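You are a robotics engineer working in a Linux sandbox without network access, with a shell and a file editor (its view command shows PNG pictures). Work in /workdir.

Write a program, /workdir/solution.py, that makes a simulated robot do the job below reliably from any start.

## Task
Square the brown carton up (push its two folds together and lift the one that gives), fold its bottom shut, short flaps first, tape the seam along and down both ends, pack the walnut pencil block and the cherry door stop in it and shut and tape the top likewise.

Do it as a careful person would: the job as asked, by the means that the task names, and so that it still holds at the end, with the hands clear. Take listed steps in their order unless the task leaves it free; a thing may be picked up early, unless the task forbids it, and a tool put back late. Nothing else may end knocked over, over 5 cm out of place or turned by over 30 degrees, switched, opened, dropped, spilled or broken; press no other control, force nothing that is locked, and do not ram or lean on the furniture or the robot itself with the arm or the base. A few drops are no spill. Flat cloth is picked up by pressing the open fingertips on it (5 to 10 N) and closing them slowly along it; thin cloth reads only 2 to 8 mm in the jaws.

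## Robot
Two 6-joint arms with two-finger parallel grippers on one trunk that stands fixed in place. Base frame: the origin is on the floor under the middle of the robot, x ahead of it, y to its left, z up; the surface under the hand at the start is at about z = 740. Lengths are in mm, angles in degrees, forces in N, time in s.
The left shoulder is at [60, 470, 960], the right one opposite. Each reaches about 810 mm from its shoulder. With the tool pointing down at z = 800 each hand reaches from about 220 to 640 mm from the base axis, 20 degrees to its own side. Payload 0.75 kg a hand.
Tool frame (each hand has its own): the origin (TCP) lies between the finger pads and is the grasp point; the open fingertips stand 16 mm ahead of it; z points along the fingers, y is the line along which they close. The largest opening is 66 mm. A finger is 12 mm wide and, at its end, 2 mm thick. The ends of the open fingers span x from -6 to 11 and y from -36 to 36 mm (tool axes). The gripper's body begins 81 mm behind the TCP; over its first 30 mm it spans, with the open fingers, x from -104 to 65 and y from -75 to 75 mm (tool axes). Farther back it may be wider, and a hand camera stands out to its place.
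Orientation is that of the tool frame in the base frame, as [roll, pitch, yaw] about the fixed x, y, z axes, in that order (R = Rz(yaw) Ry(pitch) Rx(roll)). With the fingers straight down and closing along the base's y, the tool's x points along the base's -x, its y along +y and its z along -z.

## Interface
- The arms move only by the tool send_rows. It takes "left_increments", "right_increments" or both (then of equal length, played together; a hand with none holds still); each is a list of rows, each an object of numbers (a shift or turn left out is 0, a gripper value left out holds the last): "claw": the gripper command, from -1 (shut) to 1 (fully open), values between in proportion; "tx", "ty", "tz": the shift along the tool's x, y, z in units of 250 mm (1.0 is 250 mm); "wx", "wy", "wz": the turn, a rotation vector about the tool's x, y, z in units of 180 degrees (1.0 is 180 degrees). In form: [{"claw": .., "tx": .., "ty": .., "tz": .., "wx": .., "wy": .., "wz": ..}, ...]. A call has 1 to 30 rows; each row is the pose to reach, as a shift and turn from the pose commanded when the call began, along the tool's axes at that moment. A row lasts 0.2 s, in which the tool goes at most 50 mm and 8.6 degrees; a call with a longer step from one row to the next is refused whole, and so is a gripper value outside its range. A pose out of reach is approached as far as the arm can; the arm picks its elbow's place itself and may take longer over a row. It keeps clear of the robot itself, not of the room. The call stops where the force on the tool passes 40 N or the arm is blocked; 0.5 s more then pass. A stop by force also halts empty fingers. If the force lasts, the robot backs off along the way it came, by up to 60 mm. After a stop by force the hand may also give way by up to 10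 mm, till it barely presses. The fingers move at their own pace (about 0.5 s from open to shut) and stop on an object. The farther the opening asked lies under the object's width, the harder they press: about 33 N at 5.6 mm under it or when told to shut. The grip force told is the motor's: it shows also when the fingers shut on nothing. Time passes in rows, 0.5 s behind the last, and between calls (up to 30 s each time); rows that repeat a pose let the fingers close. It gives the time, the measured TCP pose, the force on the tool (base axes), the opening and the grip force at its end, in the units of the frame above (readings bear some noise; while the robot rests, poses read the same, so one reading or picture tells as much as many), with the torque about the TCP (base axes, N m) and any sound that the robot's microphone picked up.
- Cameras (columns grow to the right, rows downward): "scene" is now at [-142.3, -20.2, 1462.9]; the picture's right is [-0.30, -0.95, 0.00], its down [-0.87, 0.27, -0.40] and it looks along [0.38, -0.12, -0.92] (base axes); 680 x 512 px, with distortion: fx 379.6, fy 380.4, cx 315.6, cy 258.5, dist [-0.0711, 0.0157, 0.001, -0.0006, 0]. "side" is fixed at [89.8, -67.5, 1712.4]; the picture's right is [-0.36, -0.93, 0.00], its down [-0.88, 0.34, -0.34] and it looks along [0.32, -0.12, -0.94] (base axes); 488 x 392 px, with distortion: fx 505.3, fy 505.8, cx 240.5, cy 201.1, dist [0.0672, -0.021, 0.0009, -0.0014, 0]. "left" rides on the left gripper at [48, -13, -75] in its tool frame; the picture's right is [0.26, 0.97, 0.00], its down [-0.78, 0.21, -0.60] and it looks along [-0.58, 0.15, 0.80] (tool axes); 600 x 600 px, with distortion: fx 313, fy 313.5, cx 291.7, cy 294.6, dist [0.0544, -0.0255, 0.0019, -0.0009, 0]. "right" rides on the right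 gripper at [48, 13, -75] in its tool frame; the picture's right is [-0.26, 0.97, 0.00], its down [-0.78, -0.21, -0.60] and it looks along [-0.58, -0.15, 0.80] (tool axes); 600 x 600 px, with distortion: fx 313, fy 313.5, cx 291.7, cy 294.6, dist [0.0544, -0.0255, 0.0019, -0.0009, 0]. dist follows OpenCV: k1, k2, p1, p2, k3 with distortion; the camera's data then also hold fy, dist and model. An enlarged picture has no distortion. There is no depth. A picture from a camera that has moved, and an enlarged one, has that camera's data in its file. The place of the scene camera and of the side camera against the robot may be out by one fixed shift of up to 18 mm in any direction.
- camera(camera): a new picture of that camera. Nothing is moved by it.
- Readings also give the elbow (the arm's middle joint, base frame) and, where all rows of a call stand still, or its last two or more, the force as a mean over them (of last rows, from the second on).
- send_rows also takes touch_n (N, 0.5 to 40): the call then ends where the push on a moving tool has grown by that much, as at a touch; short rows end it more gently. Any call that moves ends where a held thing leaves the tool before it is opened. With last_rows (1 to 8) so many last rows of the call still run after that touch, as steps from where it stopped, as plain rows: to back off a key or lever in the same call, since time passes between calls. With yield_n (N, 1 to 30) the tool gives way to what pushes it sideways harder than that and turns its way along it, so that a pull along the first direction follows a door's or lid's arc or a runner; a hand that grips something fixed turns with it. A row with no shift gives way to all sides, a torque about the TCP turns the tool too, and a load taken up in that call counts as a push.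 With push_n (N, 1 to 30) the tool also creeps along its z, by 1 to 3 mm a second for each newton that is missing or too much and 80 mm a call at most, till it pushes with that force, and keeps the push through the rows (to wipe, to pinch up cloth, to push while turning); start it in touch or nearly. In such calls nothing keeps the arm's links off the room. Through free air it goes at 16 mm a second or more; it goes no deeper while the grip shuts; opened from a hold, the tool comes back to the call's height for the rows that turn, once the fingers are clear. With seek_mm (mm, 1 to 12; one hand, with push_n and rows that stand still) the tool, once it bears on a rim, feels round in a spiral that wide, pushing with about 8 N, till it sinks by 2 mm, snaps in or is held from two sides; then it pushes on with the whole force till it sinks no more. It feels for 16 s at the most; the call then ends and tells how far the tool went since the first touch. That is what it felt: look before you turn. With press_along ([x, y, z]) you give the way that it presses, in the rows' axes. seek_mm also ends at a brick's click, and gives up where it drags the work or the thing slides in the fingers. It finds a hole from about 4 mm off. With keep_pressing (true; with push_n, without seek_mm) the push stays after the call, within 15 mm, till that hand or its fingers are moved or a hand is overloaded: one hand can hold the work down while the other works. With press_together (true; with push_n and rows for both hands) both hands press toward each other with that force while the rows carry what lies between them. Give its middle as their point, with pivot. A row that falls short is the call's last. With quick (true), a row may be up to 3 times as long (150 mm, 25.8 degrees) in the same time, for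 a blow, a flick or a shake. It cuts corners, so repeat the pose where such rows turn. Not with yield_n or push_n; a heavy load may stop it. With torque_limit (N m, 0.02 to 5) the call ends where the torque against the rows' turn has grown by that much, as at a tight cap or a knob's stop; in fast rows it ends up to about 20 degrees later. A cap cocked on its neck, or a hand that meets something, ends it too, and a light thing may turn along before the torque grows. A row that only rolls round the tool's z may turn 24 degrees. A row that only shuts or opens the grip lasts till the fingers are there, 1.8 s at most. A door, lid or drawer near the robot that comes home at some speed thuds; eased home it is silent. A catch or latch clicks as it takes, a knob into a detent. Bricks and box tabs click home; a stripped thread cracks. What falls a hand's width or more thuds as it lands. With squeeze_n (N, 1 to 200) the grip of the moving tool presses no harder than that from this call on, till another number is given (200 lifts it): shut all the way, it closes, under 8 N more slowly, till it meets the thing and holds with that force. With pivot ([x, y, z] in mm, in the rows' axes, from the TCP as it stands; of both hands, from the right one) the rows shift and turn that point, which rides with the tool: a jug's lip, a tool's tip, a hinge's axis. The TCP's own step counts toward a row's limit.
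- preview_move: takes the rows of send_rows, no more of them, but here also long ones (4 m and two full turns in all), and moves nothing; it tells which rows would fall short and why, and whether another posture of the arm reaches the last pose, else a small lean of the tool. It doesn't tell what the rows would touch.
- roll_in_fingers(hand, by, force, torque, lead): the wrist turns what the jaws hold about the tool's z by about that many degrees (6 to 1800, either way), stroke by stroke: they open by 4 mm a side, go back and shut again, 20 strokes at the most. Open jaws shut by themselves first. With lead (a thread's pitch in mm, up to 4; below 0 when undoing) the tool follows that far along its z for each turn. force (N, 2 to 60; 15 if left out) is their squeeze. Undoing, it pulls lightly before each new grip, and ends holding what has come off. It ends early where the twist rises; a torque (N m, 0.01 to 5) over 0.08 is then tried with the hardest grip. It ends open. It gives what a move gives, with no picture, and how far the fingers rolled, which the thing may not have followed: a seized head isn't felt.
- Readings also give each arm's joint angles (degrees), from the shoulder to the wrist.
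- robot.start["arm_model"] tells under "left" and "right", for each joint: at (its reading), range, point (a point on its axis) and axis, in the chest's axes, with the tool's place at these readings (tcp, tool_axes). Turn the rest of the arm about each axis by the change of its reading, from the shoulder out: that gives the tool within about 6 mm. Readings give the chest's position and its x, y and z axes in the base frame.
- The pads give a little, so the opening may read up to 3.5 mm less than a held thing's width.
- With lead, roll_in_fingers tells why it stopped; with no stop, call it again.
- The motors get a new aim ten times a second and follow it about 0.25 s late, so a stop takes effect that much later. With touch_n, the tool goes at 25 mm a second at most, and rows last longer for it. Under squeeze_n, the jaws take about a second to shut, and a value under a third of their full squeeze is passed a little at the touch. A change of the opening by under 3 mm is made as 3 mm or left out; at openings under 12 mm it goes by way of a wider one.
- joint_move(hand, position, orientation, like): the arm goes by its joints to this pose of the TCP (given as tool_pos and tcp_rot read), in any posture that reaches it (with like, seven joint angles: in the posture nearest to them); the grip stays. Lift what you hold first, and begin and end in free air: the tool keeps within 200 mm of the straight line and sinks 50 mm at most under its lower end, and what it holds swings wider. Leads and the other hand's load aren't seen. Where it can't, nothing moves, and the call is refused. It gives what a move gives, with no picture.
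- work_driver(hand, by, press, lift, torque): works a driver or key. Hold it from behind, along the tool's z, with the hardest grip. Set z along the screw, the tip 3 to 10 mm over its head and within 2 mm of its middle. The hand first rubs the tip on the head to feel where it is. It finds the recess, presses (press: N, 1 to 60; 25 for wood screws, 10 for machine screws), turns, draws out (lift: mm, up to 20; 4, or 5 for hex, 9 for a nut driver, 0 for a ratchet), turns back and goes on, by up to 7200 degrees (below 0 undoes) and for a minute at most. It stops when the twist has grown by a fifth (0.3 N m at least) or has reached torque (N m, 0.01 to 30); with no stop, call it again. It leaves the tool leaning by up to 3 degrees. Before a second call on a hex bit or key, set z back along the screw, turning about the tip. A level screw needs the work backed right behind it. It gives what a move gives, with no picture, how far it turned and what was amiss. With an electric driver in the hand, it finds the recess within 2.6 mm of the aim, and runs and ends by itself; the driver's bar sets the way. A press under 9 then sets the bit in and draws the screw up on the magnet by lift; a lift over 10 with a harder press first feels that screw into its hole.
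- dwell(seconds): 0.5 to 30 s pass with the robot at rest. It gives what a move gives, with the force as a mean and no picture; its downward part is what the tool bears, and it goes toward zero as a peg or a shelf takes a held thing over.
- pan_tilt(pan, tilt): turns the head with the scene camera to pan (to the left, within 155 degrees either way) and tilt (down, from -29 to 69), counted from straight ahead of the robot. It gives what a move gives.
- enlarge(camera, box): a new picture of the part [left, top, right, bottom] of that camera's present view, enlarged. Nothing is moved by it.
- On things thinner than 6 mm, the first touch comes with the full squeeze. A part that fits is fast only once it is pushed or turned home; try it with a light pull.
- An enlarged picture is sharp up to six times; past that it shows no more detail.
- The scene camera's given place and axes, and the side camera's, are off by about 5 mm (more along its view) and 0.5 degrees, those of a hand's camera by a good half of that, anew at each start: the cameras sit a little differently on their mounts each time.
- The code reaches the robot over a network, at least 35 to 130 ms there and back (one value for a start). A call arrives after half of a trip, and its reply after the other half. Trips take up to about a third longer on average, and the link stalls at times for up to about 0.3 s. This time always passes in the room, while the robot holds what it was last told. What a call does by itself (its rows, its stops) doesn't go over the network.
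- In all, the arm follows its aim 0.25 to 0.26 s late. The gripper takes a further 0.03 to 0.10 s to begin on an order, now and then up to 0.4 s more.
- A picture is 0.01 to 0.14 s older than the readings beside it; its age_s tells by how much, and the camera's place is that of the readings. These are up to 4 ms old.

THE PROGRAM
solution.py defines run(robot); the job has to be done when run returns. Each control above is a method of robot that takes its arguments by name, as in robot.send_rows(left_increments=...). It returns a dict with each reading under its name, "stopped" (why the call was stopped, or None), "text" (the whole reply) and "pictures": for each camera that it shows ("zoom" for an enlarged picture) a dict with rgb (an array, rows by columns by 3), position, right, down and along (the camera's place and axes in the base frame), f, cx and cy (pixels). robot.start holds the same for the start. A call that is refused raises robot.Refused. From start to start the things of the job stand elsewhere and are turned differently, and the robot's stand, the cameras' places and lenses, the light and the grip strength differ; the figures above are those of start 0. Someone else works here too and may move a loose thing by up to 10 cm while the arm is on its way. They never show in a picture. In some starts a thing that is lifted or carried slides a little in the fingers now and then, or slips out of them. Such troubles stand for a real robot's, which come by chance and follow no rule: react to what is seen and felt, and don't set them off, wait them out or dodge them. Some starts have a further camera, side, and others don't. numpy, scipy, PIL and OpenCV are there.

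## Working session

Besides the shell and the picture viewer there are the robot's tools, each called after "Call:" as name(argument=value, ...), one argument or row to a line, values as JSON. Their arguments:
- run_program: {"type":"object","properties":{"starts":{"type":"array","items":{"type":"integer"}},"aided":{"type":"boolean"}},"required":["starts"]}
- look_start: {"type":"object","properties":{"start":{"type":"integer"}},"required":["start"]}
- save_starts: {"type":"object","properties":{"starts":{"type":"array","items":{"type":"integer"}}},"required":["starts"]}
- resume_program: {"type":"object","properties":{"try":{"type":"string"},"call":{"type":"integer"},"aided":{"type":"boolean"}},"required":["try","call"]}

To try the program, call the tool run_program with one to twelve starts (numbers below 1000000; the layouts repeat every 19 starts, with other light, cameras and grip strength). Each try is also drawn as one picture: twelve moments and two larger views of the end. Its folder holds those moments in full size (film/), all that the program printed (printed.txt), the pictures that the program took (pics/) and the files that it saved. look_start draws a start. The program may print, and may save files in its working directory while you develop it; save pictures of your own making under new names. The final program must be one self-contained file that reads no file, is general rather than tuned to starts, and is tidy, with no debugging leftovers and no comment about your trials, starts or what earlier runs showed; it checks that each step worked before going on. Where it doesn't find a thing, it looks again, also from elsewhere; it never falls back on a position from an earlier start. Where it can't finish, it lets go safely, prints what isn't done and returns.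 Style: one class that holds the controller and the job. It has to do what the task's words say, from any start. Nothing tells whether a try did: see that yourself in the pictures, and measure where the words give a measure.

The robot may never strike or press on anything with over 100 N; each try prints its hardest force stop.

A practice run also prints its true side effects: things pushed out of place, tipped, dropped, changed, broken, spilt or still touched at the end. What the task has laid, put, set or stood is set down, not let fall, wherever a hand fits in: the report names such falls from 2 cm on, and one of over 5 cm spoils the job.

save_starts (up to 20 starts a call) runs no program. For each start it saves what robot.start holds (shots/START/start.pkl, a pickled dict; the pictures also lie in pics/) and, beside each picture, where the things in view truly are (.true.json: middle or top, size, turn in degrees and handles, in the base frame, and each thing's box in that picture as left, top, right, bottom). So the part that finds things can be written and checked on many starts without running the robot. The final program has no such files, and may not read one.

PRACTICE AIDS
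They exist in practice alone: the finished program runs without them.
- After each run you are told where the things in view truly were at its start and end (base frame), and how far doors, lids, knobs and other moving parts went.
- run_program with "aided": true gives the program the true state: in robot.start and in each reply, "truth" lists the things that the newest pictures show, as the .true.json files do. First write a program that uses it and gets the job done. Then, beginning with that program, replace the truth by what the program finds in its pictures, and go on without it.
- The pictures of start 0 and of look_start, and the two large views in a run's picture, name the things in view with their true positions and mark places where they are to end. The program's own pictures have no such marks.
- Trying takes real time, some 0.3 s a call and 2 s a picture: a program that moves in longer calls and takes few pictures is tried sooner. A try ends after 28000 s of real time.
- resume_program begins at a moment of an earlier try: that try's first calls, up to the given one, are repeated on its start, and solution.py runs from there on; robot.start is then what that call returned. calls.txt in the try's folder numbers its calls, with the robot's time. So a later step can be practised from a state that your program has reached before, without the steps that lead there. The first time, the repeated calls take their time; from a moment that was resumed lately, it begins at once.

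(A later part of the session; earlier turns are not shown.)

```bash
cd /workdir; cat src/p2.py
```

```text
# ---------------------------------------------------------------- shapes of the things


def brown(c):
    return ramp(c[..., 1], .03, .09) * ramp(c[..., 2], .1, .2) * ramp(c[..., 0], 3.3, 3.7)


def walnut(c):
    return (ramp(c[..., 1], .12, .2) * ramp(c[..., 1], .5, .42) * ramp(c[..., 2], .1, .17) * ramp(c[..., 2], .55, .45)
            * ramp(c[..., 0], 4.85, 4.6))


def cherry(c):
    return ramp(c[..., 1], .29, .36) * ramp(c[..., 2], .22, .3) * ramp(c[..., 2], .65, .55) * ramp(c[..., 0], 3.6, 4.)


def shaded_wood(c):
    """Either wood, in a picture whose colours are told as differences from the card around it."""
    return ramp(c[..., 1] - .55 * c[..., 2], .02, .08)


def red(c):
    return ramp(c[..., 1] - c[..., 2], .15, .3) * ramp(c[..., 1], .25, .4)


def amber(c):
    return ramp(c[..., 1], .12, .22) * ramp(c[..., 2], .2, .35)


def black(c):
    return ramp(c[..., 0], 4.8, 4.4)


def any_colour(c):
    return np.ones(c.shape[:-1])


def white(c):
    return ramp(np.abs(c[..., 1]) + np.abs(c[..., 2]), .3, .2) * ramp(c[..., 0], 4.5, 4.8)


def solid(corners, colour, creases=False, step=9.):
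    """A convex body: its face planes, and points strewn along its edges with the two faces that meet there."""
    corners = np.array(corners, float)
    planes = np.unique(ConvexHull(corners).equations.round(5) + 0., axis=0)
    on = np.abs(corners @ planes[:, :3].T + planes[:, 3]) < .02
    points, tangents, faces = [], [], []
    for (a, on_a), (b, on_b) in itertools.combinations(zip(corners, on), 2):
        pair, length = np.flatnonzero(on_a & on_b), norm(b - a)
        if len(pair) == 2 and length > 4.5:
            count = max(1, int(length / step))
            points += [a + (b - a) * (k + .5) / count for k in range(count)]
            tangents += [(b - a) / length] * count
            faces += [pair] * count
    sharp = planes[faces][:, :, :3].prod(1).sum(1) < .8
    return dict(corners=corners, planes=planes, points=np.array(points), tangents=np.array(tangents),
                faces=np.array(faces), crease=sharp & creases, colour=colour, box=block(*zip(corners.min(0), corners.max(0))))


def cuboid(x, y, z):
    return list(itertools.product(x, y, z))


def cylinder(x, y, radius, heights, sides=24):
    return [(x + radius * cos(a), y + radius * sin(a), z) for a in np.arange(sides) * 360 / sides for z in heights]


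LONG, SHORT, CARD, FLAP = 105., 75., 3.4, 75.5  # half sizes inside the carton, card thickness, flap length
HINGE = (50.8, 47.2)  # the long and the short flaps' hinges, from the carton's middle
FLAT = 2.  # the angle at the flat carton's folds
ROLLER, ROLLER_RADIUS = np.array([141., -50., 0.]), 11.  # in the gun's axes: x to its nose, z up as it lies
HANDLE, ROLL, NOSE = np.array([[-87., -17.7, 0.], [36., 9.6, 0.], [152., -50., -25.]])
# What may be up, in the gun's axes: as it lies flat, stands on an edge, or leans with its handle on something
GUN_RESTS = np.array([[0, 0, 1.], [0, 0, -1], [.111, .994, 0], [.368, -.93, 0], [-.763, -.647, 0]]
                     + [cos(25) * (cos(roll) * LEFT + sin(roll) * UP) - sin(25) * AHEAD for roll in range(0, 360, 30)])
SHAPES = {
    'carton': [solid(cuboid((-a, a), (-b, b), (-CARD / 2, CARD / 2)), brown)
               for a, b in [(LONG, HINGE[0])] * 2 + [(SHORT, HINGE[1])] * 2]
    + [solid(cuboid((-a, a), (0, FLAP), (-CARD / 2, CARD / 2)), brown) for a in [103.5, 103.5, 71.5, 71.5] * 2],
    'pencil block': [solid(cuboid((-55, 55), (-22, 22), (-19, 19)), walnut, True, 6)],
    'door stop': [solid([(x, y, z) for x, z in ((-60, -17), (-60, 17), (-47, 17), (60, -14), (60, -17)) for y in (-19, 19)],
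                        cherry, True, 6)],
    'tape gun': [solid([c for x, y, z in (((-152, -25), 7.5, 13.5), ((-149, -28), 10.5, 13.5), ((-149, -28), 7.5, 16.5))
                        for c in cuboid(x, (-17.7 - y, -17.7 + y), (-z, z))], red, False, 6),
                 solid(cylinder(*ROLL[:2], 52.5, (-24.5, 24.5)), amber, True),
                 solid(cylinder(*ROLL[:2], 36, (-25.5, 25.5)), red),
                 solid(cylinder(*ROLLER[:2], ROLLER_RADIUS, (-25, 25), 12), black),
                 solid([(x, y, z) for x, y in ((-38, 21), (-38, -33), (140, -55), (147, -50), (65, 20)) for z in (-27.5, -25.5)], any_colour)],
    'leaflet': [solid([(x, y + d, z) for x in (-210, 210) for y, z in ((-76, -132), (76, 132)) for d in (0, 2)],
                      white, False, 20)],
}
RESTING_HEIGHT = {'carton': CARD, 'pencil block': 19., 'door stop': 17., 'tape gun': 27.5, 'leaflet': 132.}


def lying(name, x, y, yaw):
    """A thing as it lies on the table at the start. The carton's bends are its folds' angle and its eight flaps'."""
    bends = np.r_[FLAT, np.zeros(8)] if name == 'carton' else np.zeros(0)
    return dict(name=name, pose=(np.array([x, y, TABLE + RESTING_HEIGHT[name]]), spin(yaw * UP)), bends=bends)


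def ways_to_lie(name, x, y, yaw):
    """A thing as it lies at the start, and on the other sides on which it may come down if it falls."""
    thing = lying(name, x, y, yaw)
    position, R = thing['pose']
    ups = {'pencil block': [LEFT], 'door stop': [LEFT, -LEFT], 'tape gun': GUN_RESTS[1:]}.get(name, ())
    return [thing] + [grounded(dict(thing, pose=(position, R @ frame(up, AHEAD).T))) for up in ups]


def varied(thing, change):
    """A thing after a shift, a turn and a change of its bends."""
    position, R = thing['pose']
    return dict(thing, pose=(position + change[:3], spin(change[3:6]) @ R), bends=thing['bends'] + change[6:])


def pivoting(shifts, turns, arm):
    """The spread of a thing that may shift and turn by these columns, about a point; arm leads from there to it."""
    return np.block([[shifts, np.cross(np.radians(turns.T), arm).T], [np.zeros((3, 3)), turns]])


def bent(carton, angles):
    """The carton with some of its bends, given by their places, set anew."""
    return dict(carton, bends=np.array([angles.get(k, angle) for k, angle in enumerate(carton['bends'])], float))


def part_poses(thing):
    """The poses of a thing's bodies. The carton's own pose is its front wall's, with x along it and y from bottom
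    to top; its bodies are the front, back, left and right wall, then their bottom flaps, then their top flaps."""
    if thing['name'] != 'carton':
        return [thing['pose']] * len(SHAPES[thing['name']])
    origin, R = thing['pose']
    along, up, inward = R.T
    s, c = sin(thing['bends'][0]), cos(thing['bends'][0])
    side, normal = c * along + s * inward, c * inward - s * along
    poses = [(origin + SHORT * side + offset + n * CARD / 2, np.array([R @ [m[2], 0, -m[0]], up, n]).T)
             for offset, n in ((-SHORT * side, -inward), (SHORT * side, inward), (-LONG * along, normal), (LONG * along, -normal))
             for m in [n @ R]]
    for k, angle in enumerate(thing['bends'][1:]):
        (middle, wall), end, s, c = poses[k % 4], 1 if k > 3 else -1, sin(angle), cos(angle)
        poses.append((middle + end * HINGE[k % 4 > 1] * up, wall @ [[end, 0, 0], [0, end * c, end * s], [0, -s, c]]))
    return poses


def middle_of(thing):
    return np.mean([pose[0] for pose in part_poses(thing)[:4]], axis=0)


def lies_flat(thing):
    return abs(thing['pose'][1][2, 2]) > .97


def lowered(thing, turn):
    """The thing turned about its middle, with its lowest corner on the table."""
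    thing = dict(thing, pose=swung(thing['pose'], middle_of(thing), turn))
    return dict(thing, pose=shifted(thing['pose'], (TABLE - np.vstack(corners_of(thing))[:, 2].min()) * UP))


def grounded(thing):
    """The thing as it rests on the table, on the side that is nearest to being down."""
    rests = GUN_RESTS if thing['name'] == 'tape gun' else np.vstack([np.eye(3), -np.eye(3)])
    return lowered(thing, np.degrees(np.cross(max(rests @ thing['pose'][1].T, key=lambda way: way[2]), UP)))


def mouth(carton):
    """The standing carton's upper flaps by side: each one's place in bends, its hinge's middle and outward normal."""
    first, poses, flaps = 8 if carton['pose'][1][2, 1] > 0 else 4, part_poses(carton), {}
    for k in range(4):
        normal = poses[k][1][:, 2]
        side = ('far' if normal[0] > 0 else 'near') if k < 2 else ('left' if normal[1] > 0 else 'right')
        flaps[side] = dict(index=first + k - 3, hinge=poses[first + k][0], out=normal, angle=carton['bends'][first + k - 3])
    return flaps


def on_flap(flap, angle, reach, off=0.):
    """For a flap folded in by an angle: a point so far from its hinge and off its outer face, the way from
    the hinge to its edge, and its outer face's normal."""
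    edgeward, normal = cos(angle) * UP - sin(angle) * flap['out'], cos(angle) * flap['out'] + sin(angle) * UP
    return flap['hinge'] + reach * edgeward + (CARD / 2 + off) * normal, edgeward, normal


def boxes_of(thing):
    """The room that a thing takes up."""
    if thing['name'] == 'leaflet':
        return placed(thing['pose'], [(np.zeros(3), spin(60 * AHEAD), np.array([210., 153., 4.]))])
    return [placed(pose, [body['box']])[0] for pose, body in zip(part_poses(thing), SHAPES[thing['name']])]


def colours_of(thing):
    return [thing.get('colour', body['colour']) for body in SHAPES[thing['name']]]


def corners_of(thing):
    return [body['corners'] @ R.T + p for (p, R), body in zip(part_poses(thing), SHAPES[thing['name']])]


# ---------------------------------------------------------------- fitting shapes to pictures


def log_colours(rgb):
    """Brightness, red over green and green over blue, as logarithms: the ratios hardly change with the light.
    Where the red is overexposed, it is guessed from the rest."""
    smooth = cv2.GaussianBlur(rgb.astype(np.float32), (0, 0), .8)
    r, g, b = np.log(smooth + 6).transpose(2, 0, 1)
    excess = r - g - .55 * (g - b)
    return np.dstack([(r + g + b) / 3, r - g + ramp(smooth[..., 0], 240, 254) * np.maximum(1.5 * excess, -excess), g - b])


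def project(lens, camera, points):
    """Pixel places of points; the camera is a pose whose axes are right, down and along the view."""
    fx, fy, cx, cy, k1, k2, p1, p2 = lens
    Q = (points - camera[0]) @ camera[1]
    depth = np.maximum(Q[..., 2], 1.)
    x, y = Q[..., 0] / depth, Q[..., 1] / depth
    r = np.minimum(x * x + y * y, 2.2)
    k = 1 + k1 * r + k2 * r * r
    return np.stack([fx * (x * k + 2 * p1 * x * y + p2 * (r + 2 * x * x)) + cx,
                     fy * (y * k + p1 * (r + 2 * y * y) + 2 * p2 * x * y) + cy], -1)


def sample(image, pixels, border=cv2.BORDER_REPLICATE):
    pixels = pixels.astype(np.float32)
    return cv2.remap(image, pixels[..., 0], pixels[..., 1], cv2.INTER_LINEAR, borderMode=border)


def hidden(points, eye, normals, offsets):
    """Which points a convex body, given by its face planes, hides from the eye."""
    out, slope = points @ normals.T + offsets, (eye - points) @ normals.T
    slope[np.abs(slope) < 1e-9] = 1e-9
    at = -out / slope
    return np.maximum(np.where(slope < 0, at, 0).max(1), 2 / norm(eye - points)) < np.where(slope > 0, at, 1).min(1)


def shadowed(points, eye, boxes):
    """Which points lie behind any of the boxes."""
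    behind = np.zeros(len(points), bool)
    for middle, R, half in boxes:
        if (np.abs((eye - middle) @ R) > half).any():
            normals = np.vstack([R.T, -R.T])
            behind |= hidden(points, eye, normals, -normals @ middle - np.tile(half, 2))
    return behind


def in_place(poses, bodies, points):
    positions, axes = (np.array(v)[bodies] for v in zip(*poses))
    return np.einsum('nij,nj->ni', axes, points) + positions


def outline(thing, eye, screens):
    """The points of a thing's edges that show from the eye: their bodies, and places and tangents in those."""
    shape, poses, found = SHAPES[thing['name']], part_poses(thing), []
    for k, (body, (p, R)) in enumerate(zip(shape, poses)):
        facing = (body['planes'] @ np.r_[R.T @ (eye - p), 1] > 0)[body['faces']]
        keep = (facing[:, 0] != facing[:, 1]) | (facing[:, 0] & body['crease'])
        if thing['name'] == 'carton':  # a crease that is hardly bent doesn't show
            straight, y = np.abs(thing['bends'][1:]) < 15, body['points'][:, 1]
            keep &= ~((np.abs(y) > HINGE[k > 1] - .1) & straight[k + 4 * (y > 0)] if k < 4 else (y < .1) & straight[k - 4])
        found.append((np.full(keep.sum(), k), body['points'][keep], body['tangents'][keep]))
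    bodies, points, tangents = (np.concatenate(v) for v in zip(*found))
    places = in_place(poses, bodies, points)
    seen = ~shadowed(places, eye, screens)
    for k, (body, (p, R)) in enumerate(zip(shape, poses)):
        normals = body['planes'][:, :3] @ R.T
        seen &= (bodies == k) | ~hidden(places, eye, normals, body['planes'][:, 3] - normals @ p + .2 * (len(shape) < 12) - .2)
    return bodies[seen], points[seen], tangents[seen]


def probe(view, model, x, spread):
    """Where a picture should show edges, their outward normals, and how they move with each unknown."""
    thing, camera = model(x, view)
    shape, poses, lens = SHAPES[thing['name']], part_poses(thing), view['lens']
    bodies, points, tangents = outline(thing, camera[0], view['screens'])
    places = in_place(poses, bodies, points)
    pixels, depth = project(lens, camera, places), (places - camera[0]) @ camera[1][:, 2]
    along, scale = project(lens, camera, in_place(poses, bodies, points + tangents)) - pixels, lens[0] / np.maximum(depth, 1)
    ok = ((pixels > 3) & (pixels < np.array(view['log'].shape[1::-1]) - 4)).all(1) & (depth > 25) & (norm(along) > .25 * scale)
    if ok.sum() < 4:
        return None
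    bodies, points, pixels, along = bodies[ok], points[ok], pixels[ok], along[ok] / norm(along[ok])[:, None]
    middles = np.array([body['corners'].mean(0) for body in shape])[bodies]
    inward = project(lens, camera, in_place(poses, bodies, points + .05 * (middles - points))) - pixels
    normals = along @ [[0, 1], [-1, 0]]
    normals *= np.where((inward * normals).sum(1) > 0, -1, 1)[:, None]
    slopes = []
    for column in spread.T:
        other, moved = model(x + .02 * column, view)
        slopes.append(((project(lens, moved, in_place(part_poses(other), bodies, points)) - pixels) * normals).sum(1) / .02)
    return dict(log=view['log'], pixels=pixels, normals=normals, along=along, slopes=np.array(slopes).T, scale=scale[ok],
                colours=np.array(colours_of(thing))[bodies])


def edge_profile(p, reach):
    """Contrast along each probe's normal, and how well the colour on its inner side suits the body."""
    across = p['pixels'][:, None] + p['normals'][:, None] * np.arange(-reach - 4, reach + 5.)[:, None]
    strip = sum(sample(p['log'], across + k * p['along'][:, None]) for k in (-4, -2, 0, 2, 4)) / 5
    contrast = norm((strip[:, 5:-3] - strip[:, 3:-5]) * [.5, 1.2, .7])
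    inner, suits = (strip[:, :-8] + strip[:, 1:-7]) / 2, np.zeros_like(contrast)
    for colour in set(p['colours']):
        suits[p['colours'] == colour] = colour(inner[p['colours'] == colour])
    strength = contrast ** 2 / (contrast ** 2 + .03 ** 2) * suits * (contrast >= maximum_filter1d(contrast, 3, axis=1))
    return contrast, strength


def narrow(probes, mean, cov, rng, rounds=8, count=900):
    """Narrow a cloud of guesses down to those whose edges lie on edges of the pictures."""
    root = np.linalg.cholesky(cov)
    slopes = np.vstack([p['slopes'] for p in probes]) @ root
    sizes, modes = np.linalg.eigh(slopes.T @ slopes / len(slopes))
    felt = sizes >= min(.05, sizes[-1])
    slopes, basis, rest = slopes @ modes[:, felt], root @ modes[:, felt], root @ modes[:, ~felt]
    reach = int(np.clip(3 * norm(slopes).max(), 8, 110))
    strength = np.vstack([edge_profile(p, reach)[1] for p in probes])
    blurred = np.array([np.minimum(gaussian_filter1d(strength, w, axis=1, mode='constant') * w * 2.5,
                                   maximum_filter1d(strength, 4 * w + 1, axis=1)) for w in (1, 2, 4, 8, 16, 32)], np.float32)
    rows, centre, cloud = np.arange(len(slopes)), np.zeros(felt.sum()), np.eye(felt.sum())
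    for _ in range(rounds):
        root = np.linalg.cholesky(cloud)
        table = blurred[np.clip(np.round(np.log2(.4 * norm(slopes @ root) + 1e-6)), 0, 5).astype(int), rows].ravel()
        guesses = centre + rng.standard_normal((count, len(centre))) @ root.T
        index = np.clip(np.rint(guesses @ slopes.T).astype(int) + reach, 0, 2 * reach) + rows * (2 * reach + 1)
        score = min(.25, 60 / len(rows)) * table[index].sum(1) - .5 * ((guesses @ basis.T + mean) ** 2).sum(1)
        best = guesses[np.argsort(-score)[:count // 12]]
        centre, cloud = best.mean(0), .75 * np.cov(best.T).reshape(cloud.shape) + .25 * cloud
    return basis @ centre, 3 * basis @ cloud @ basis.T + rest @ rest.T + .004 * np.eye(len(mean))


def polish(probes, mean, width):
    """One least-squares step onto the nearest edges. Also gives the covariance and how well each point hit."""
    reach, found = int(3 * width + 2), []
    for p in probes:
        contrast, strength = edge_profile(p, reach)
        a, b, c = contrast[:, :-2], contrast[:, 1:-1], contrast[:, 2:]
        at = np.arange(1 - reach, reach) + np.clip(.5 * (a - c) / np.minimum(a - 2 * b + c, -1e-6), -.5, .5)
        merit = strength[:, 1:-1] * np.exp(-.5 * (at / (width * np.maximum(1, p['scale'] / 1.5))[:, None]) ** 2)
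        best = np.arange(len(merit)), merit.argmax(1)
        found.append((at[best], merit[best], np.hypot(.7, .9 * p['scale'])))
    offsets, hits, noise = (np.concatenate(v) for v in zip(*found))
    slopes, weights = np.vstack([p['slopes'] for p in probes]), hits * (hits > .1) / noise ** 2 / 4
    cov = np.linalg.inv(slopes.T @ (slopes * weights[:, None]) + np.eye(len(mean)))
    return cov @ (slopes.T @ (weights * offsets) - mean), cov, hits


def fit(views, model, start, spread, sweeps=2):
    """Fit unknowns to pictures. model(x, view) gives a thing and the camera; the prior is start + spread @ noise.
    The result's match is the share of the expected edge points that were found."""
    spread = spread[:, spread.any(0)]
    rng, z, cov = np.random.default_rng(0), np.zeros(spread.shape[1]), np.eye(spread.shape[1])
    for width in [0] * sweeps + [2.5, 1.8, 1.5, 1.5]:
        probes = [p for p in (probe(view, model, start + spread @ z, spread) for view in views) if p]
        if not probes:
            return dict(x=start, cov=spread @ spread.T, match=0., hits=0.)
        if width:
            step, cov, hits = polish(probes, z, width)
        else:
            step, cov = narrow(probes, z, cov, rng)
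        z = z + step
    return dict(x=start + spread @ z, cov=spread @ cov @ spread.T, match=hits.sum() / max(len(hits), 25), hits=hits.sum())


def likely_places(view, camera, thing, reach, turns, count=8, cell=4.):
    """Copies of a thing, shifted over the table and turned, whose silhouette has its colours and stands out."""
    middle, eye, pad = middle_of(thing), camera[0], 380
    cells = np.array([np.arange(-r - pad, r + pad + 1, cell) for r in reach], object)
    grid = np.stack(np.meshgrid(*cells, [0], indexing='ij'), -1)[:, :, 0].astype(float) + middle
    picture = sample(view['log'], project(view['lens'], camera, grid), cv2.BORDER_CONSTANT)
    colours, size, found = colours_of(thing), int(2 * pad / cell) + 1, []
    maps = {colour: colour(picture).astype(np.float32) for colour in set(colours)}
    for turn in turns:
        guess, masks = dict(thing, pose=swung(thing['pose'], middle, turn * UP)), np.zeros((size, size), np.uint8)
        for k, corners in sorted(enumerate(corners_of(guess)), key=lambda body: body[1][:, 2].max()):
            flat = eye + (corners - eye) * ((middle[2] - eye[2]) / (corners[:, 2:] - eye[2]))
            cv2.fillConvexPoly(masks, cv2.convexHull(np.rint((flat - middle + pad)[:, 1::-1] / cell).astype(np.int32)), k + 1)
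        ring = (cv2.dilate(masks, np.ones((11, 11))) > 0) & (cv2.dilate(masks, np.ones((3, 3))) == 0)
        score = 0
        for colour, image in maps.items():
            inside = np.isin(masks, [k + 1 for k, own in enumerate(colours) if own is colour])
            kernel = inside / (masks > 0).sum() - ring / ring.sum() * inside.sum() / (masks > 0).sum()
            score = score + cv2.matchTemplate(image, kernel.astype(np.float32), cv2.TM_CCORR)
        for i, j in np.argwhere(score == cv2.dilate(score, np.ones((15, 15)))):
            found.append((score[i, j], turn, np.array([i * cell - reach[0], j * cell - reach[1], 0])))
    chosen = []
    for score, turn, shift in sorted(found, key=lambda f: -f[0])[:200]:
        if all(norm(shift - s) > 25 or abs(wrap(turn - t)) > 25 for t, s in chosen):
            chosen.append((turn, shift))
    return [dict(thing, pose=shifted(swung(thing['pose'], middle, turn * UP), shift)) for turn, shift in chosen[:count]]
```

```bash
cd /workdir; cat src/p7.py src/p9.py; cat /tmp/g1.py; cat /tmp/h5.py; cat /tmp/ed.py
```

```text
    # ------------------------------------------------------------ packing

    @staticmethod
    def taking(item, along, height, turn, dip=90, lean=0):
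        """The poses above and at an item for a grip across it; turn is from its length to where the fingers point."""
        position, R = item['pose']
        bearing = heading(R[:, 0]) + turn
        axes = spin(lean * toward(bearing)) @ pointing(bearing, dip)
        hold = tip_at((position + along * R[:, 0]) * LEVEL + (TABLE + height + 6 * cos(dip)) * UP, axes)
        return [shifted(hold, 30 * UP - 25 * axes[:, 2]), hold]

    def packing_grip(self, item, least=.4):
        """The right hand's way to a grip from straight above at an item's end; None if it has none with such ease."""
        name = item['name']
        way = self.choose('right', (self.taking(item, end, 23, 180 * (end < 0)) for end in ITEMS[name]), (name,), FULL_OPENING)
        return way if way and self.ease('right', way, (name,), FULL_OPENING) > least else None

    def free_places(self, item, spots, room):
        """The item as it would lie at these spots, turned ever farther, wherever it has so much room."""
        others, (position, R) = self.thing_boxes(item['name']) + [BASE_PLATE], item['pose']
        for (x, y), turn in itertools.product(spots, sorted(range(-180, 180, 20), key=abs)):
            moved = dict(item, pose=(np.array([x, y, position[2]]), spin(turn * UP) @ R))
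            cloud = skin(boxes_of(moved))
            if cloud[:, 0].min() > self.table_edge - 25 and distance([cloud], others)[0] > room:
                yield moved

    def hand_over(self, item):
        """Bring an item within the right hand's reach."""
        spots = itertools.product(np.array([0, 10, 20, 40, 60]) + max(250, self.table_edge + 35), range(0, 141, 20))
        places = self.free_places(item, sorted(spots, key=lambda at: math.dist(at, (270, 50))), 25)
        if not self.carry(item, (place for place in places if self.packing_grip(place, .7))):
            self.make_room(item)

    def carry(self, item, places):
        """Set an item down at one of these places; tells whether a hand could."""
        name, balance, places = item['name'], BALANCE[item['name']], [place['pose'] for place in itertools.islice(places, 50)]
        slants = sorted(itertools.product((90, 70, 55, 42), (0, 10, -10, 20, -20), (0, 10, -10, 20, -20)),
                        key=lambda s: (90 - s[0]) / 3 + abs(s[1]) + 1.3 * abs(s[2]))
        for least, hand, (dip, skew, lean), turn in itertools.product((.7, .2), HANDS, slants, (0, 180)):
            way = self.taking(item, balance, 13, turn + skew, dip, lean)
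            if self.ease(hand, way, (name, 'table'), FULL_OPENING) < least:
                continue
            hold = compose(invert(item['pose']), self.taking(item, balance, 13, turn, dip)[1])
            ends = ([shifted(end, 50 * UP), end] for place in places for end in [compose(place, hold)])
            end = self.choose(hand, ends, (name, 'table'), FULL_OPENING)
            if end:
                break
        else:
            return False
        self.pick(hand, name, way, FULL_OPENING, 26, 50, balance * AHEAD)
        self.nudge(10, **{hand: 45 * UP})
        self.set_down(hand, end[1])
        return True

    def make_room(self, item):
        """Draw the carton away from an item that lies too close to it for a hand, or else push the item."""
        carton = self.things['carton']
        cloud, others = skin(boxes_of(carton)), self.thing_boxes('carton')
        shifts = [-far * LEFT for far in (70, 50, 30) if distance([cloud - far * LEFT], others)[0] > 15]
        if shifts and distance([cloud], boxes_of(item))[0] < 55:
            self.draw_carton(shifts[0])
        else:
            self.slide_out(item, np.array([max(330, self.table_edge + 80), 110., 0.]))

    def push_ways(self, hand, item, shift):
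        """A hand's ways down behind a thing, along with it by a shift, and up again."""
        name, ahead = item['name'], unit(shift)
        centre = (item['pose'][0] + item['pose'][1][:, 0] * BALANCE[name]) * LEVEL + (TABLE + 11) * UP
        line = centre - np.outer(np.arange(0, 200, 3), ahead)
        behind = line[np.flatnonzero(distance(line[:, None], boxes_of(item)) < 2).max(initial=0)]
        for gap, dip, bearing in itertools.product((22, 12), (75, 62, 50), range(-150, 151, 20)):
            axes, start = pointing(bearing, dip), behind - gap * ahead
            way = [touching(point, -ahead, axes) for point in (start + 50 * UP, start, behind + shift, behind + shift - 12 * ahead + 50 * UP)]
            if self.ease(hand, way[:2], ('table',), 0) > .1:
                yield way

    def slide_out(self, item, goal):
        """Push a thing that no hand can take toward a place on the open table, with the shut fingertips."""
        name, (position, R) = item['name'], item['pose']
        cloud, others = skin(boxes_of(item)), self.thing_boxes(name) + [BASE_PLATE]

        def merit(shift):
            room = distance([cloud + share * shift for share in np.linspace(0, 1, 8)], others, 80.)
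            risky = room.min() < min(room[0], 12) - 4 or (position + shift)[0] < self.table_edge + 55
            sloping = name == 'door stop' and unit(shift) @ R[:, 0] < -.5
            return room[-1] - .4 * norm((position + shift - goal) * LEVEL) - 500 * (risky or sloping)

        shifts = sorted((far * toward(bearing) for bearing in range(0, 360, 15) for far in (50, 90)), key=merit, reverse=True)
        for shift, hand in itertools.product([shift for shift in shifts if merit(shift) > -300], HANDS):
            way = self.choose(hand, self.push_ways(hand, item, shift), (name, 'table'), 0)
            if way:
                break
        else:
            raise RuntimeError('the %s is out of reach' % name)
        self.travel(hand, way[0], 0)
        self.still_there(name, 9., ('scene', hand))
        self.move(8, **{hand: way[1:]})
        self.things[name] = dict(item, pose=shifted(item['pose'], shift))
        self.park(hand)

    def set_down(self, hand, pose):
        """Bring a held item to the table with the hand at about this pose, and let go."""
        name, held = self.held[hand]
        item = dict(self.things[name], pose=compose(pose, held))
        pose = compose(grounded(item)['pose'], invert(held))
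        self.travel(hand, shifted(pose, 45 * UP))
        self.move(7, {hand: -3 * UP}, **{hand: pose})
        self.held[hand] = None
        self.relax(12, {hand: FULL_OPENING}, **{hand: [pose, pose, shifted(pose, 45 * UP - 30 * pose[1][:, 2])]})
        self.park(hand)

    def lower_in(self, name):
        """Lower the held item into the carton, beside what is in it, till its free end rests on the bottom.
        The hand only just fits between the flaps, so it goes in at the middle and then to the side."""
        flaps = self.flaps()
        far, left, wall = flaps['far']['out'], flaps['left']['out'], flaps['far']['hinge'] * LEVEL + TABLE * UP
        taken = sum((self.things[other]['pose'][0] - wall) @ left for other in self.packed)
        first, last = -np.sign(taken) * np.array([16, 22]) if self.packed else (0, 26)
        way = [tip_at(wall - 37 * far + aside * left + height * UP, pointing(heading(far), 68))
               for aside, height in ((first, 265), (first, 92), (last, 84), (last, 63))]
        self.travel('right', way[0])
        self.still_there('carton')
        self.move(10, right=way[1])
        self.settle('right')
        self.move(5, right=way[2:])
        self.held['right'] = None
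        self.grip(right=FULL_OPENING)
        self.move(12, right=way[2::-1])

    def lies_inside(self, name):
        """Look into the carton with the right hand's camera."""
        carton = self.find('carton')
        middle = middle_of(carton) * LEVEL + TABLE * UP
        self.travel('right', tip_at(middle + 215 * UP, pointing(heading(mouth(carton)['far']['out']), 105)), FULL_OPENING, False)
        view = self.view('right')
        walls = project(view['lens'], self.camera_pose(view), skin(boxes_of(carton)[:4]))
        view['log'] = view['log'] - np.median(sample(view['log'], walls[None]), axis=1)
        for other in self.packed:  # paint it out, or it may pass for this one
            pixels = project(view['lens'], self.camera_pose(view), np.vstack(corners_of(self.things[other])))
            hull = cv2.convexHull(np.rint(pixels).astype(np.int32))
            cv2.polylines(cv2.fillConvexPoly(view['log'], hull, (0, 0, 0)), [hull], True, (0, 0, 0), 5)
        guesses = [dict(guess, pose=shifted(guess['pose'], 2 * CARD * UP), colour=shaded_wood) for guess in ways_to_lie(name, *middle[:2], 0)]
        return self.search(guesses, (32, 80), SEARCH[name][2], view, tilt=4.)

    def pack(self):
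        """Put the items into the carton, the nearer one first."""
        for name in sorted(set(ITEMS) - self.packed, key=lambda name: self.things[name]['pose'][0][0]):
            if name in self.lifted and self.lies_inside(name):
                self.packed.add(name)
                continue
            self.park()
            self.find('carton')
            for _ in range(4):
                way = self.packing_grip(self.find(name, shift=12., turn=8.))
                if way:
                    break
                self.hand_over(self.things[name])
            else:
                raise RuntimeError('the %s does not come within reach' % name)
            self.pick('right', name, way, FULL_OPENING, 26, 50)
            self.lifted.add(name)
            self.nudge(10, right=50 * UP)
            self.lower_in(name)
            if not self.lies_inside(name):
                raise RuntimeError('the %s is not in the carton' % name)
            self.packed.add(name)
        for name in ITEMS:
            self.things.pop(name, None)
        self.park()
        shift = (self.standing_place() - middle_of(self.find('carton'))) * LEVEL
        if norm(shift) > 35:
            self.draw_carton(shift)

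    # ------------------------------------------------------------ the job

    def withdraw(self, hand):
        """Take a hand away from what it touches; what it holds, it keeps."""
        shut, wider = not self.held[hand] and not self.opening[hand], 26 if self.width(hand) > .8 else 10
        self.follow({hand: [self.joints(hand)] * 3}, {hand: np.zeros(3)}, {hand: self.width(hand) + wider} if shut else None)
        start = self.aim(hand)
        if self.clearances(hand, [self.goal[hand]], self.obstacles(hand))[0] < CLEARANCE:
            ways = [[start, shifted(start, up * UP - back * start[1][:, 2])] for back, up in ((70, 10), (50, 50), (0, 80), (40, 130), (30, 0))]
            tracks = [tracks[hand] for tracks in (self.tracks({hand: way}, 12) for way in ways) if tracks]
            if tracks:
                self.follow({hand: max(tracks, key=lambda track: np.minimum(self.clearances(hand, track, self.obstacles(hand)), 30).mean())})

    def put_away(self):
        """Set down what the hands hold, and take them clear."""
        if self.holds('right') == 'tape gun':
            self.put_gun_back()
        for hand in HANDS:
            if self.held[hand]:
                self.set_down(hand, self.taken_at[hand])
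        self.park()

    def back_off(self):
        """After a mishap: come clear of everything, as far as that can be done."""
        for step in [functools.partial(self.withdraw, hand) for hand in ('right', 'left')] + [self.put_away] * 2:
            try:
                step()
            except (RuntimeError, self.robot.Refused) as trouble:
                print('While backing off:', trouble)

    def plan(self):
        """The stages of the job. Each step first looks at what is left to do, so a stage can be begun again."""
        def sealing(end):
            tape = (self.shut_long_flaps, self.take_gun, self.tape_half)
            return [('fold the short %s flaps' % end, self.crease_short_flaps, self.fold_short_flaps),
                    ('shut the %s and tape half of it' % end, self.return_gun, self.fold_near_flap, self.fold_far_flap, *tape),
                    ('put the gun back and check the tape', self.return_gun, self.mend_tail),
                    ('tape the other half of the %s' % end, self.return_gun, self.face_untaped_end, *tape),
                    ('put the gun back and check the tape', self.return_gun, self.mend_tail)]

        return [('find the things', self.survey),
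                ('calibrate the arms roughly', functools.partial(self.calibrate, 4)),
                ('bring the carton within reach', self.bring_near),
                ('calibrate the arms', functools.partial(self.calibrate, 8)),
                ('square the carton up', self.pop_open, self.square),
                ('stand the carton on its top', self.stand_up),
                *sealing('bottom'),
                ('turn the carton over', self.roll_over, self.stand_up),
                ('pack the pencil block and the door stop', self.pack),
                *sealing('top'),
                ('leave the top sealed', functools.partial(self.check_seam, 'left', 'right'))]

    def run(self):
        stages = self.plan()
        for k, (words, *steps) in enumerate(stages):
            for _ in range(ATTEMPTS):
                try:
                    for step in steps:
                        step()
                    break
                except (RuntimeError, self.robot.Refused) as trouble:
                    print('Trying to %s: %s' % (words, trouble))
                    self.back_off()
            else:
                print('Not done: ' + '; '.join(stage[0] for stage in stages[k:]))
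                return
        print('The carton is packed and taped.')
exec(open('/workdir/dev/st.py').read())
from PIL import Image
def getview(path,cast=None):
    q=pickle.load(open('/workdir/runs/%s.pkl'%path,'rb')); v=q['views'][0]; v['log']=log_colours(v['rgb']); return q,v
def show(d,v,th,name):
    im=v['rgb'].copy(); p=probe(v,lambda x,_:(th,d.camera_pose(v)),np.zeros(1),np.ones((1,1)))
    if p:
        for uv,t,h in zip(p['pixels'],p['along'],polish([p],np.zeros(1),1.5)[2]):
            a,b=[tuple(((uv+k*t)*16).astype(int).tolist()) for k in(-2,2)]; cv2.line(im,a,b,(0,255,255) if h>.3 else (255,0,255),1,cv2.LINE_AA,4)
    Image.fromarray(im).save(name)
def desc(t): R=t['pose'][1]; return '%s yaw %d tilt %d rise %d'%(ii(t['pose'][0]),heading(R[:,0]),math.degrees(math.acos(np.clip(R[2,2],-1,1))),-math.degrees(math.asin(R[2,0])))
def test(run,qn,kn):
    q,v=getview('%s/q%04d'%(run,qn)); d=Dry(10); d.errors=q['errors']; d.things=q['things']; cast=d.colour_cast(v); v['log']=v['log']-cast
    _,z=getview('%s/k%04d'%(run,kn)); z['log']=z['log']-cast
    name='tape gun'; place,reach,_=SEARCH[name]; camera=d.camera_pose(v); v=dict(v,screens=v['screens']+d.thing_boxes(name)); t0=time.time(); T=[]
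    for g in ways_to_lie(name,*place):
        for p in likely_places(v,camera,g,reach,range(0,360,12),count=CNT):
            th,m=d.fitted([v],p,d.slack(p,shift=9.,turn=5.,lift=2.)); T.append((m*ramp(shadowed(skin(boxes_of(th)),camera[0],v['screens']).mean(),.9,.5),th))
    T.sort(key=lambda t:-t[0]); print(run,qn,'%.0fs'%(time.time()-t0))
    for k,(m,th) in enumerate(T[:4]):
        g=grounded(th); t2,m2=d.fitted([z],g,d.slack(g)); print('  %.2f'%m,desc(th),'| zoom %.2f'%m2,desc(t2))
        if k==0: show(d,z,t2,'/tmp/g_%s_%d.png'%(run[-3:],qn))
CNT=8
if __name__=='__main__':
    for a in sys.argv[1:]:
        r,q,k=a.split(':'); test(r,int(q),int(k))
exec(open('/workdir/dev/st.py').read())
def make(n,c,seed=None):
    d=Dry(n)
    for name in SEARCH: d.find(name)
    d.find_table_edge(); d.park()
    if seed is not None: d.errors=np.random.default_rng(seed).normal(size=len(ERROR_SIZES))*ERROR_SIZES*.8
    if c: d.things['carton']=lying('carton',*c)
    return d
def parts(d,flat):
    out=['lean %d'%distance([skin(boxes_of(bent(flat,{0:s}))) for s in (FLAT,145)],d.thing_boxes('carton')).min()]
    for h in HANDS:
        w=d.fold_way(h,flat); out.append(h+' '+(why(d,h,w,('carton','table','arm'),0) if w else 'NONE'))
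    return ' | '.join(out)
if __name__=='__main__':
  for n,c in ((241%19,(406,-87,-87)),(249%19,(372,-40,-87))):
    print(n,LAY[n])
    for seed in (None,1,2,3):
        d=make(n,c,seed); g=d.squaring_place(.5,-175) or d.squaring_place()
        print(' ',seed,'goal',ii(g[0]),'%.2f'%d.squaring_ease(dict(d.things['carton'],pose=g)),parts(d,dict(d.things['carton'],pose=g)))
        print('     is %.2f'%d.squaring_ease(d.things['carton']),parts(d,d.things['carton']))
def sub(f,a,b):
    f='/workdir/src/'+f+'.py'; s=open(f).read(); assert s.count(a)==1,(f,a,s.count(a)); open(f,'w').write(s.replace(a,b))
def cut(f,a,b,new):
    f='/workdir/src/'+f+'.py'; s=open(f).read(); i=s.index(a); j=s.index(b,i) if b else len(s); open(f,'w').write(s[:i]+new+s[j:])
```

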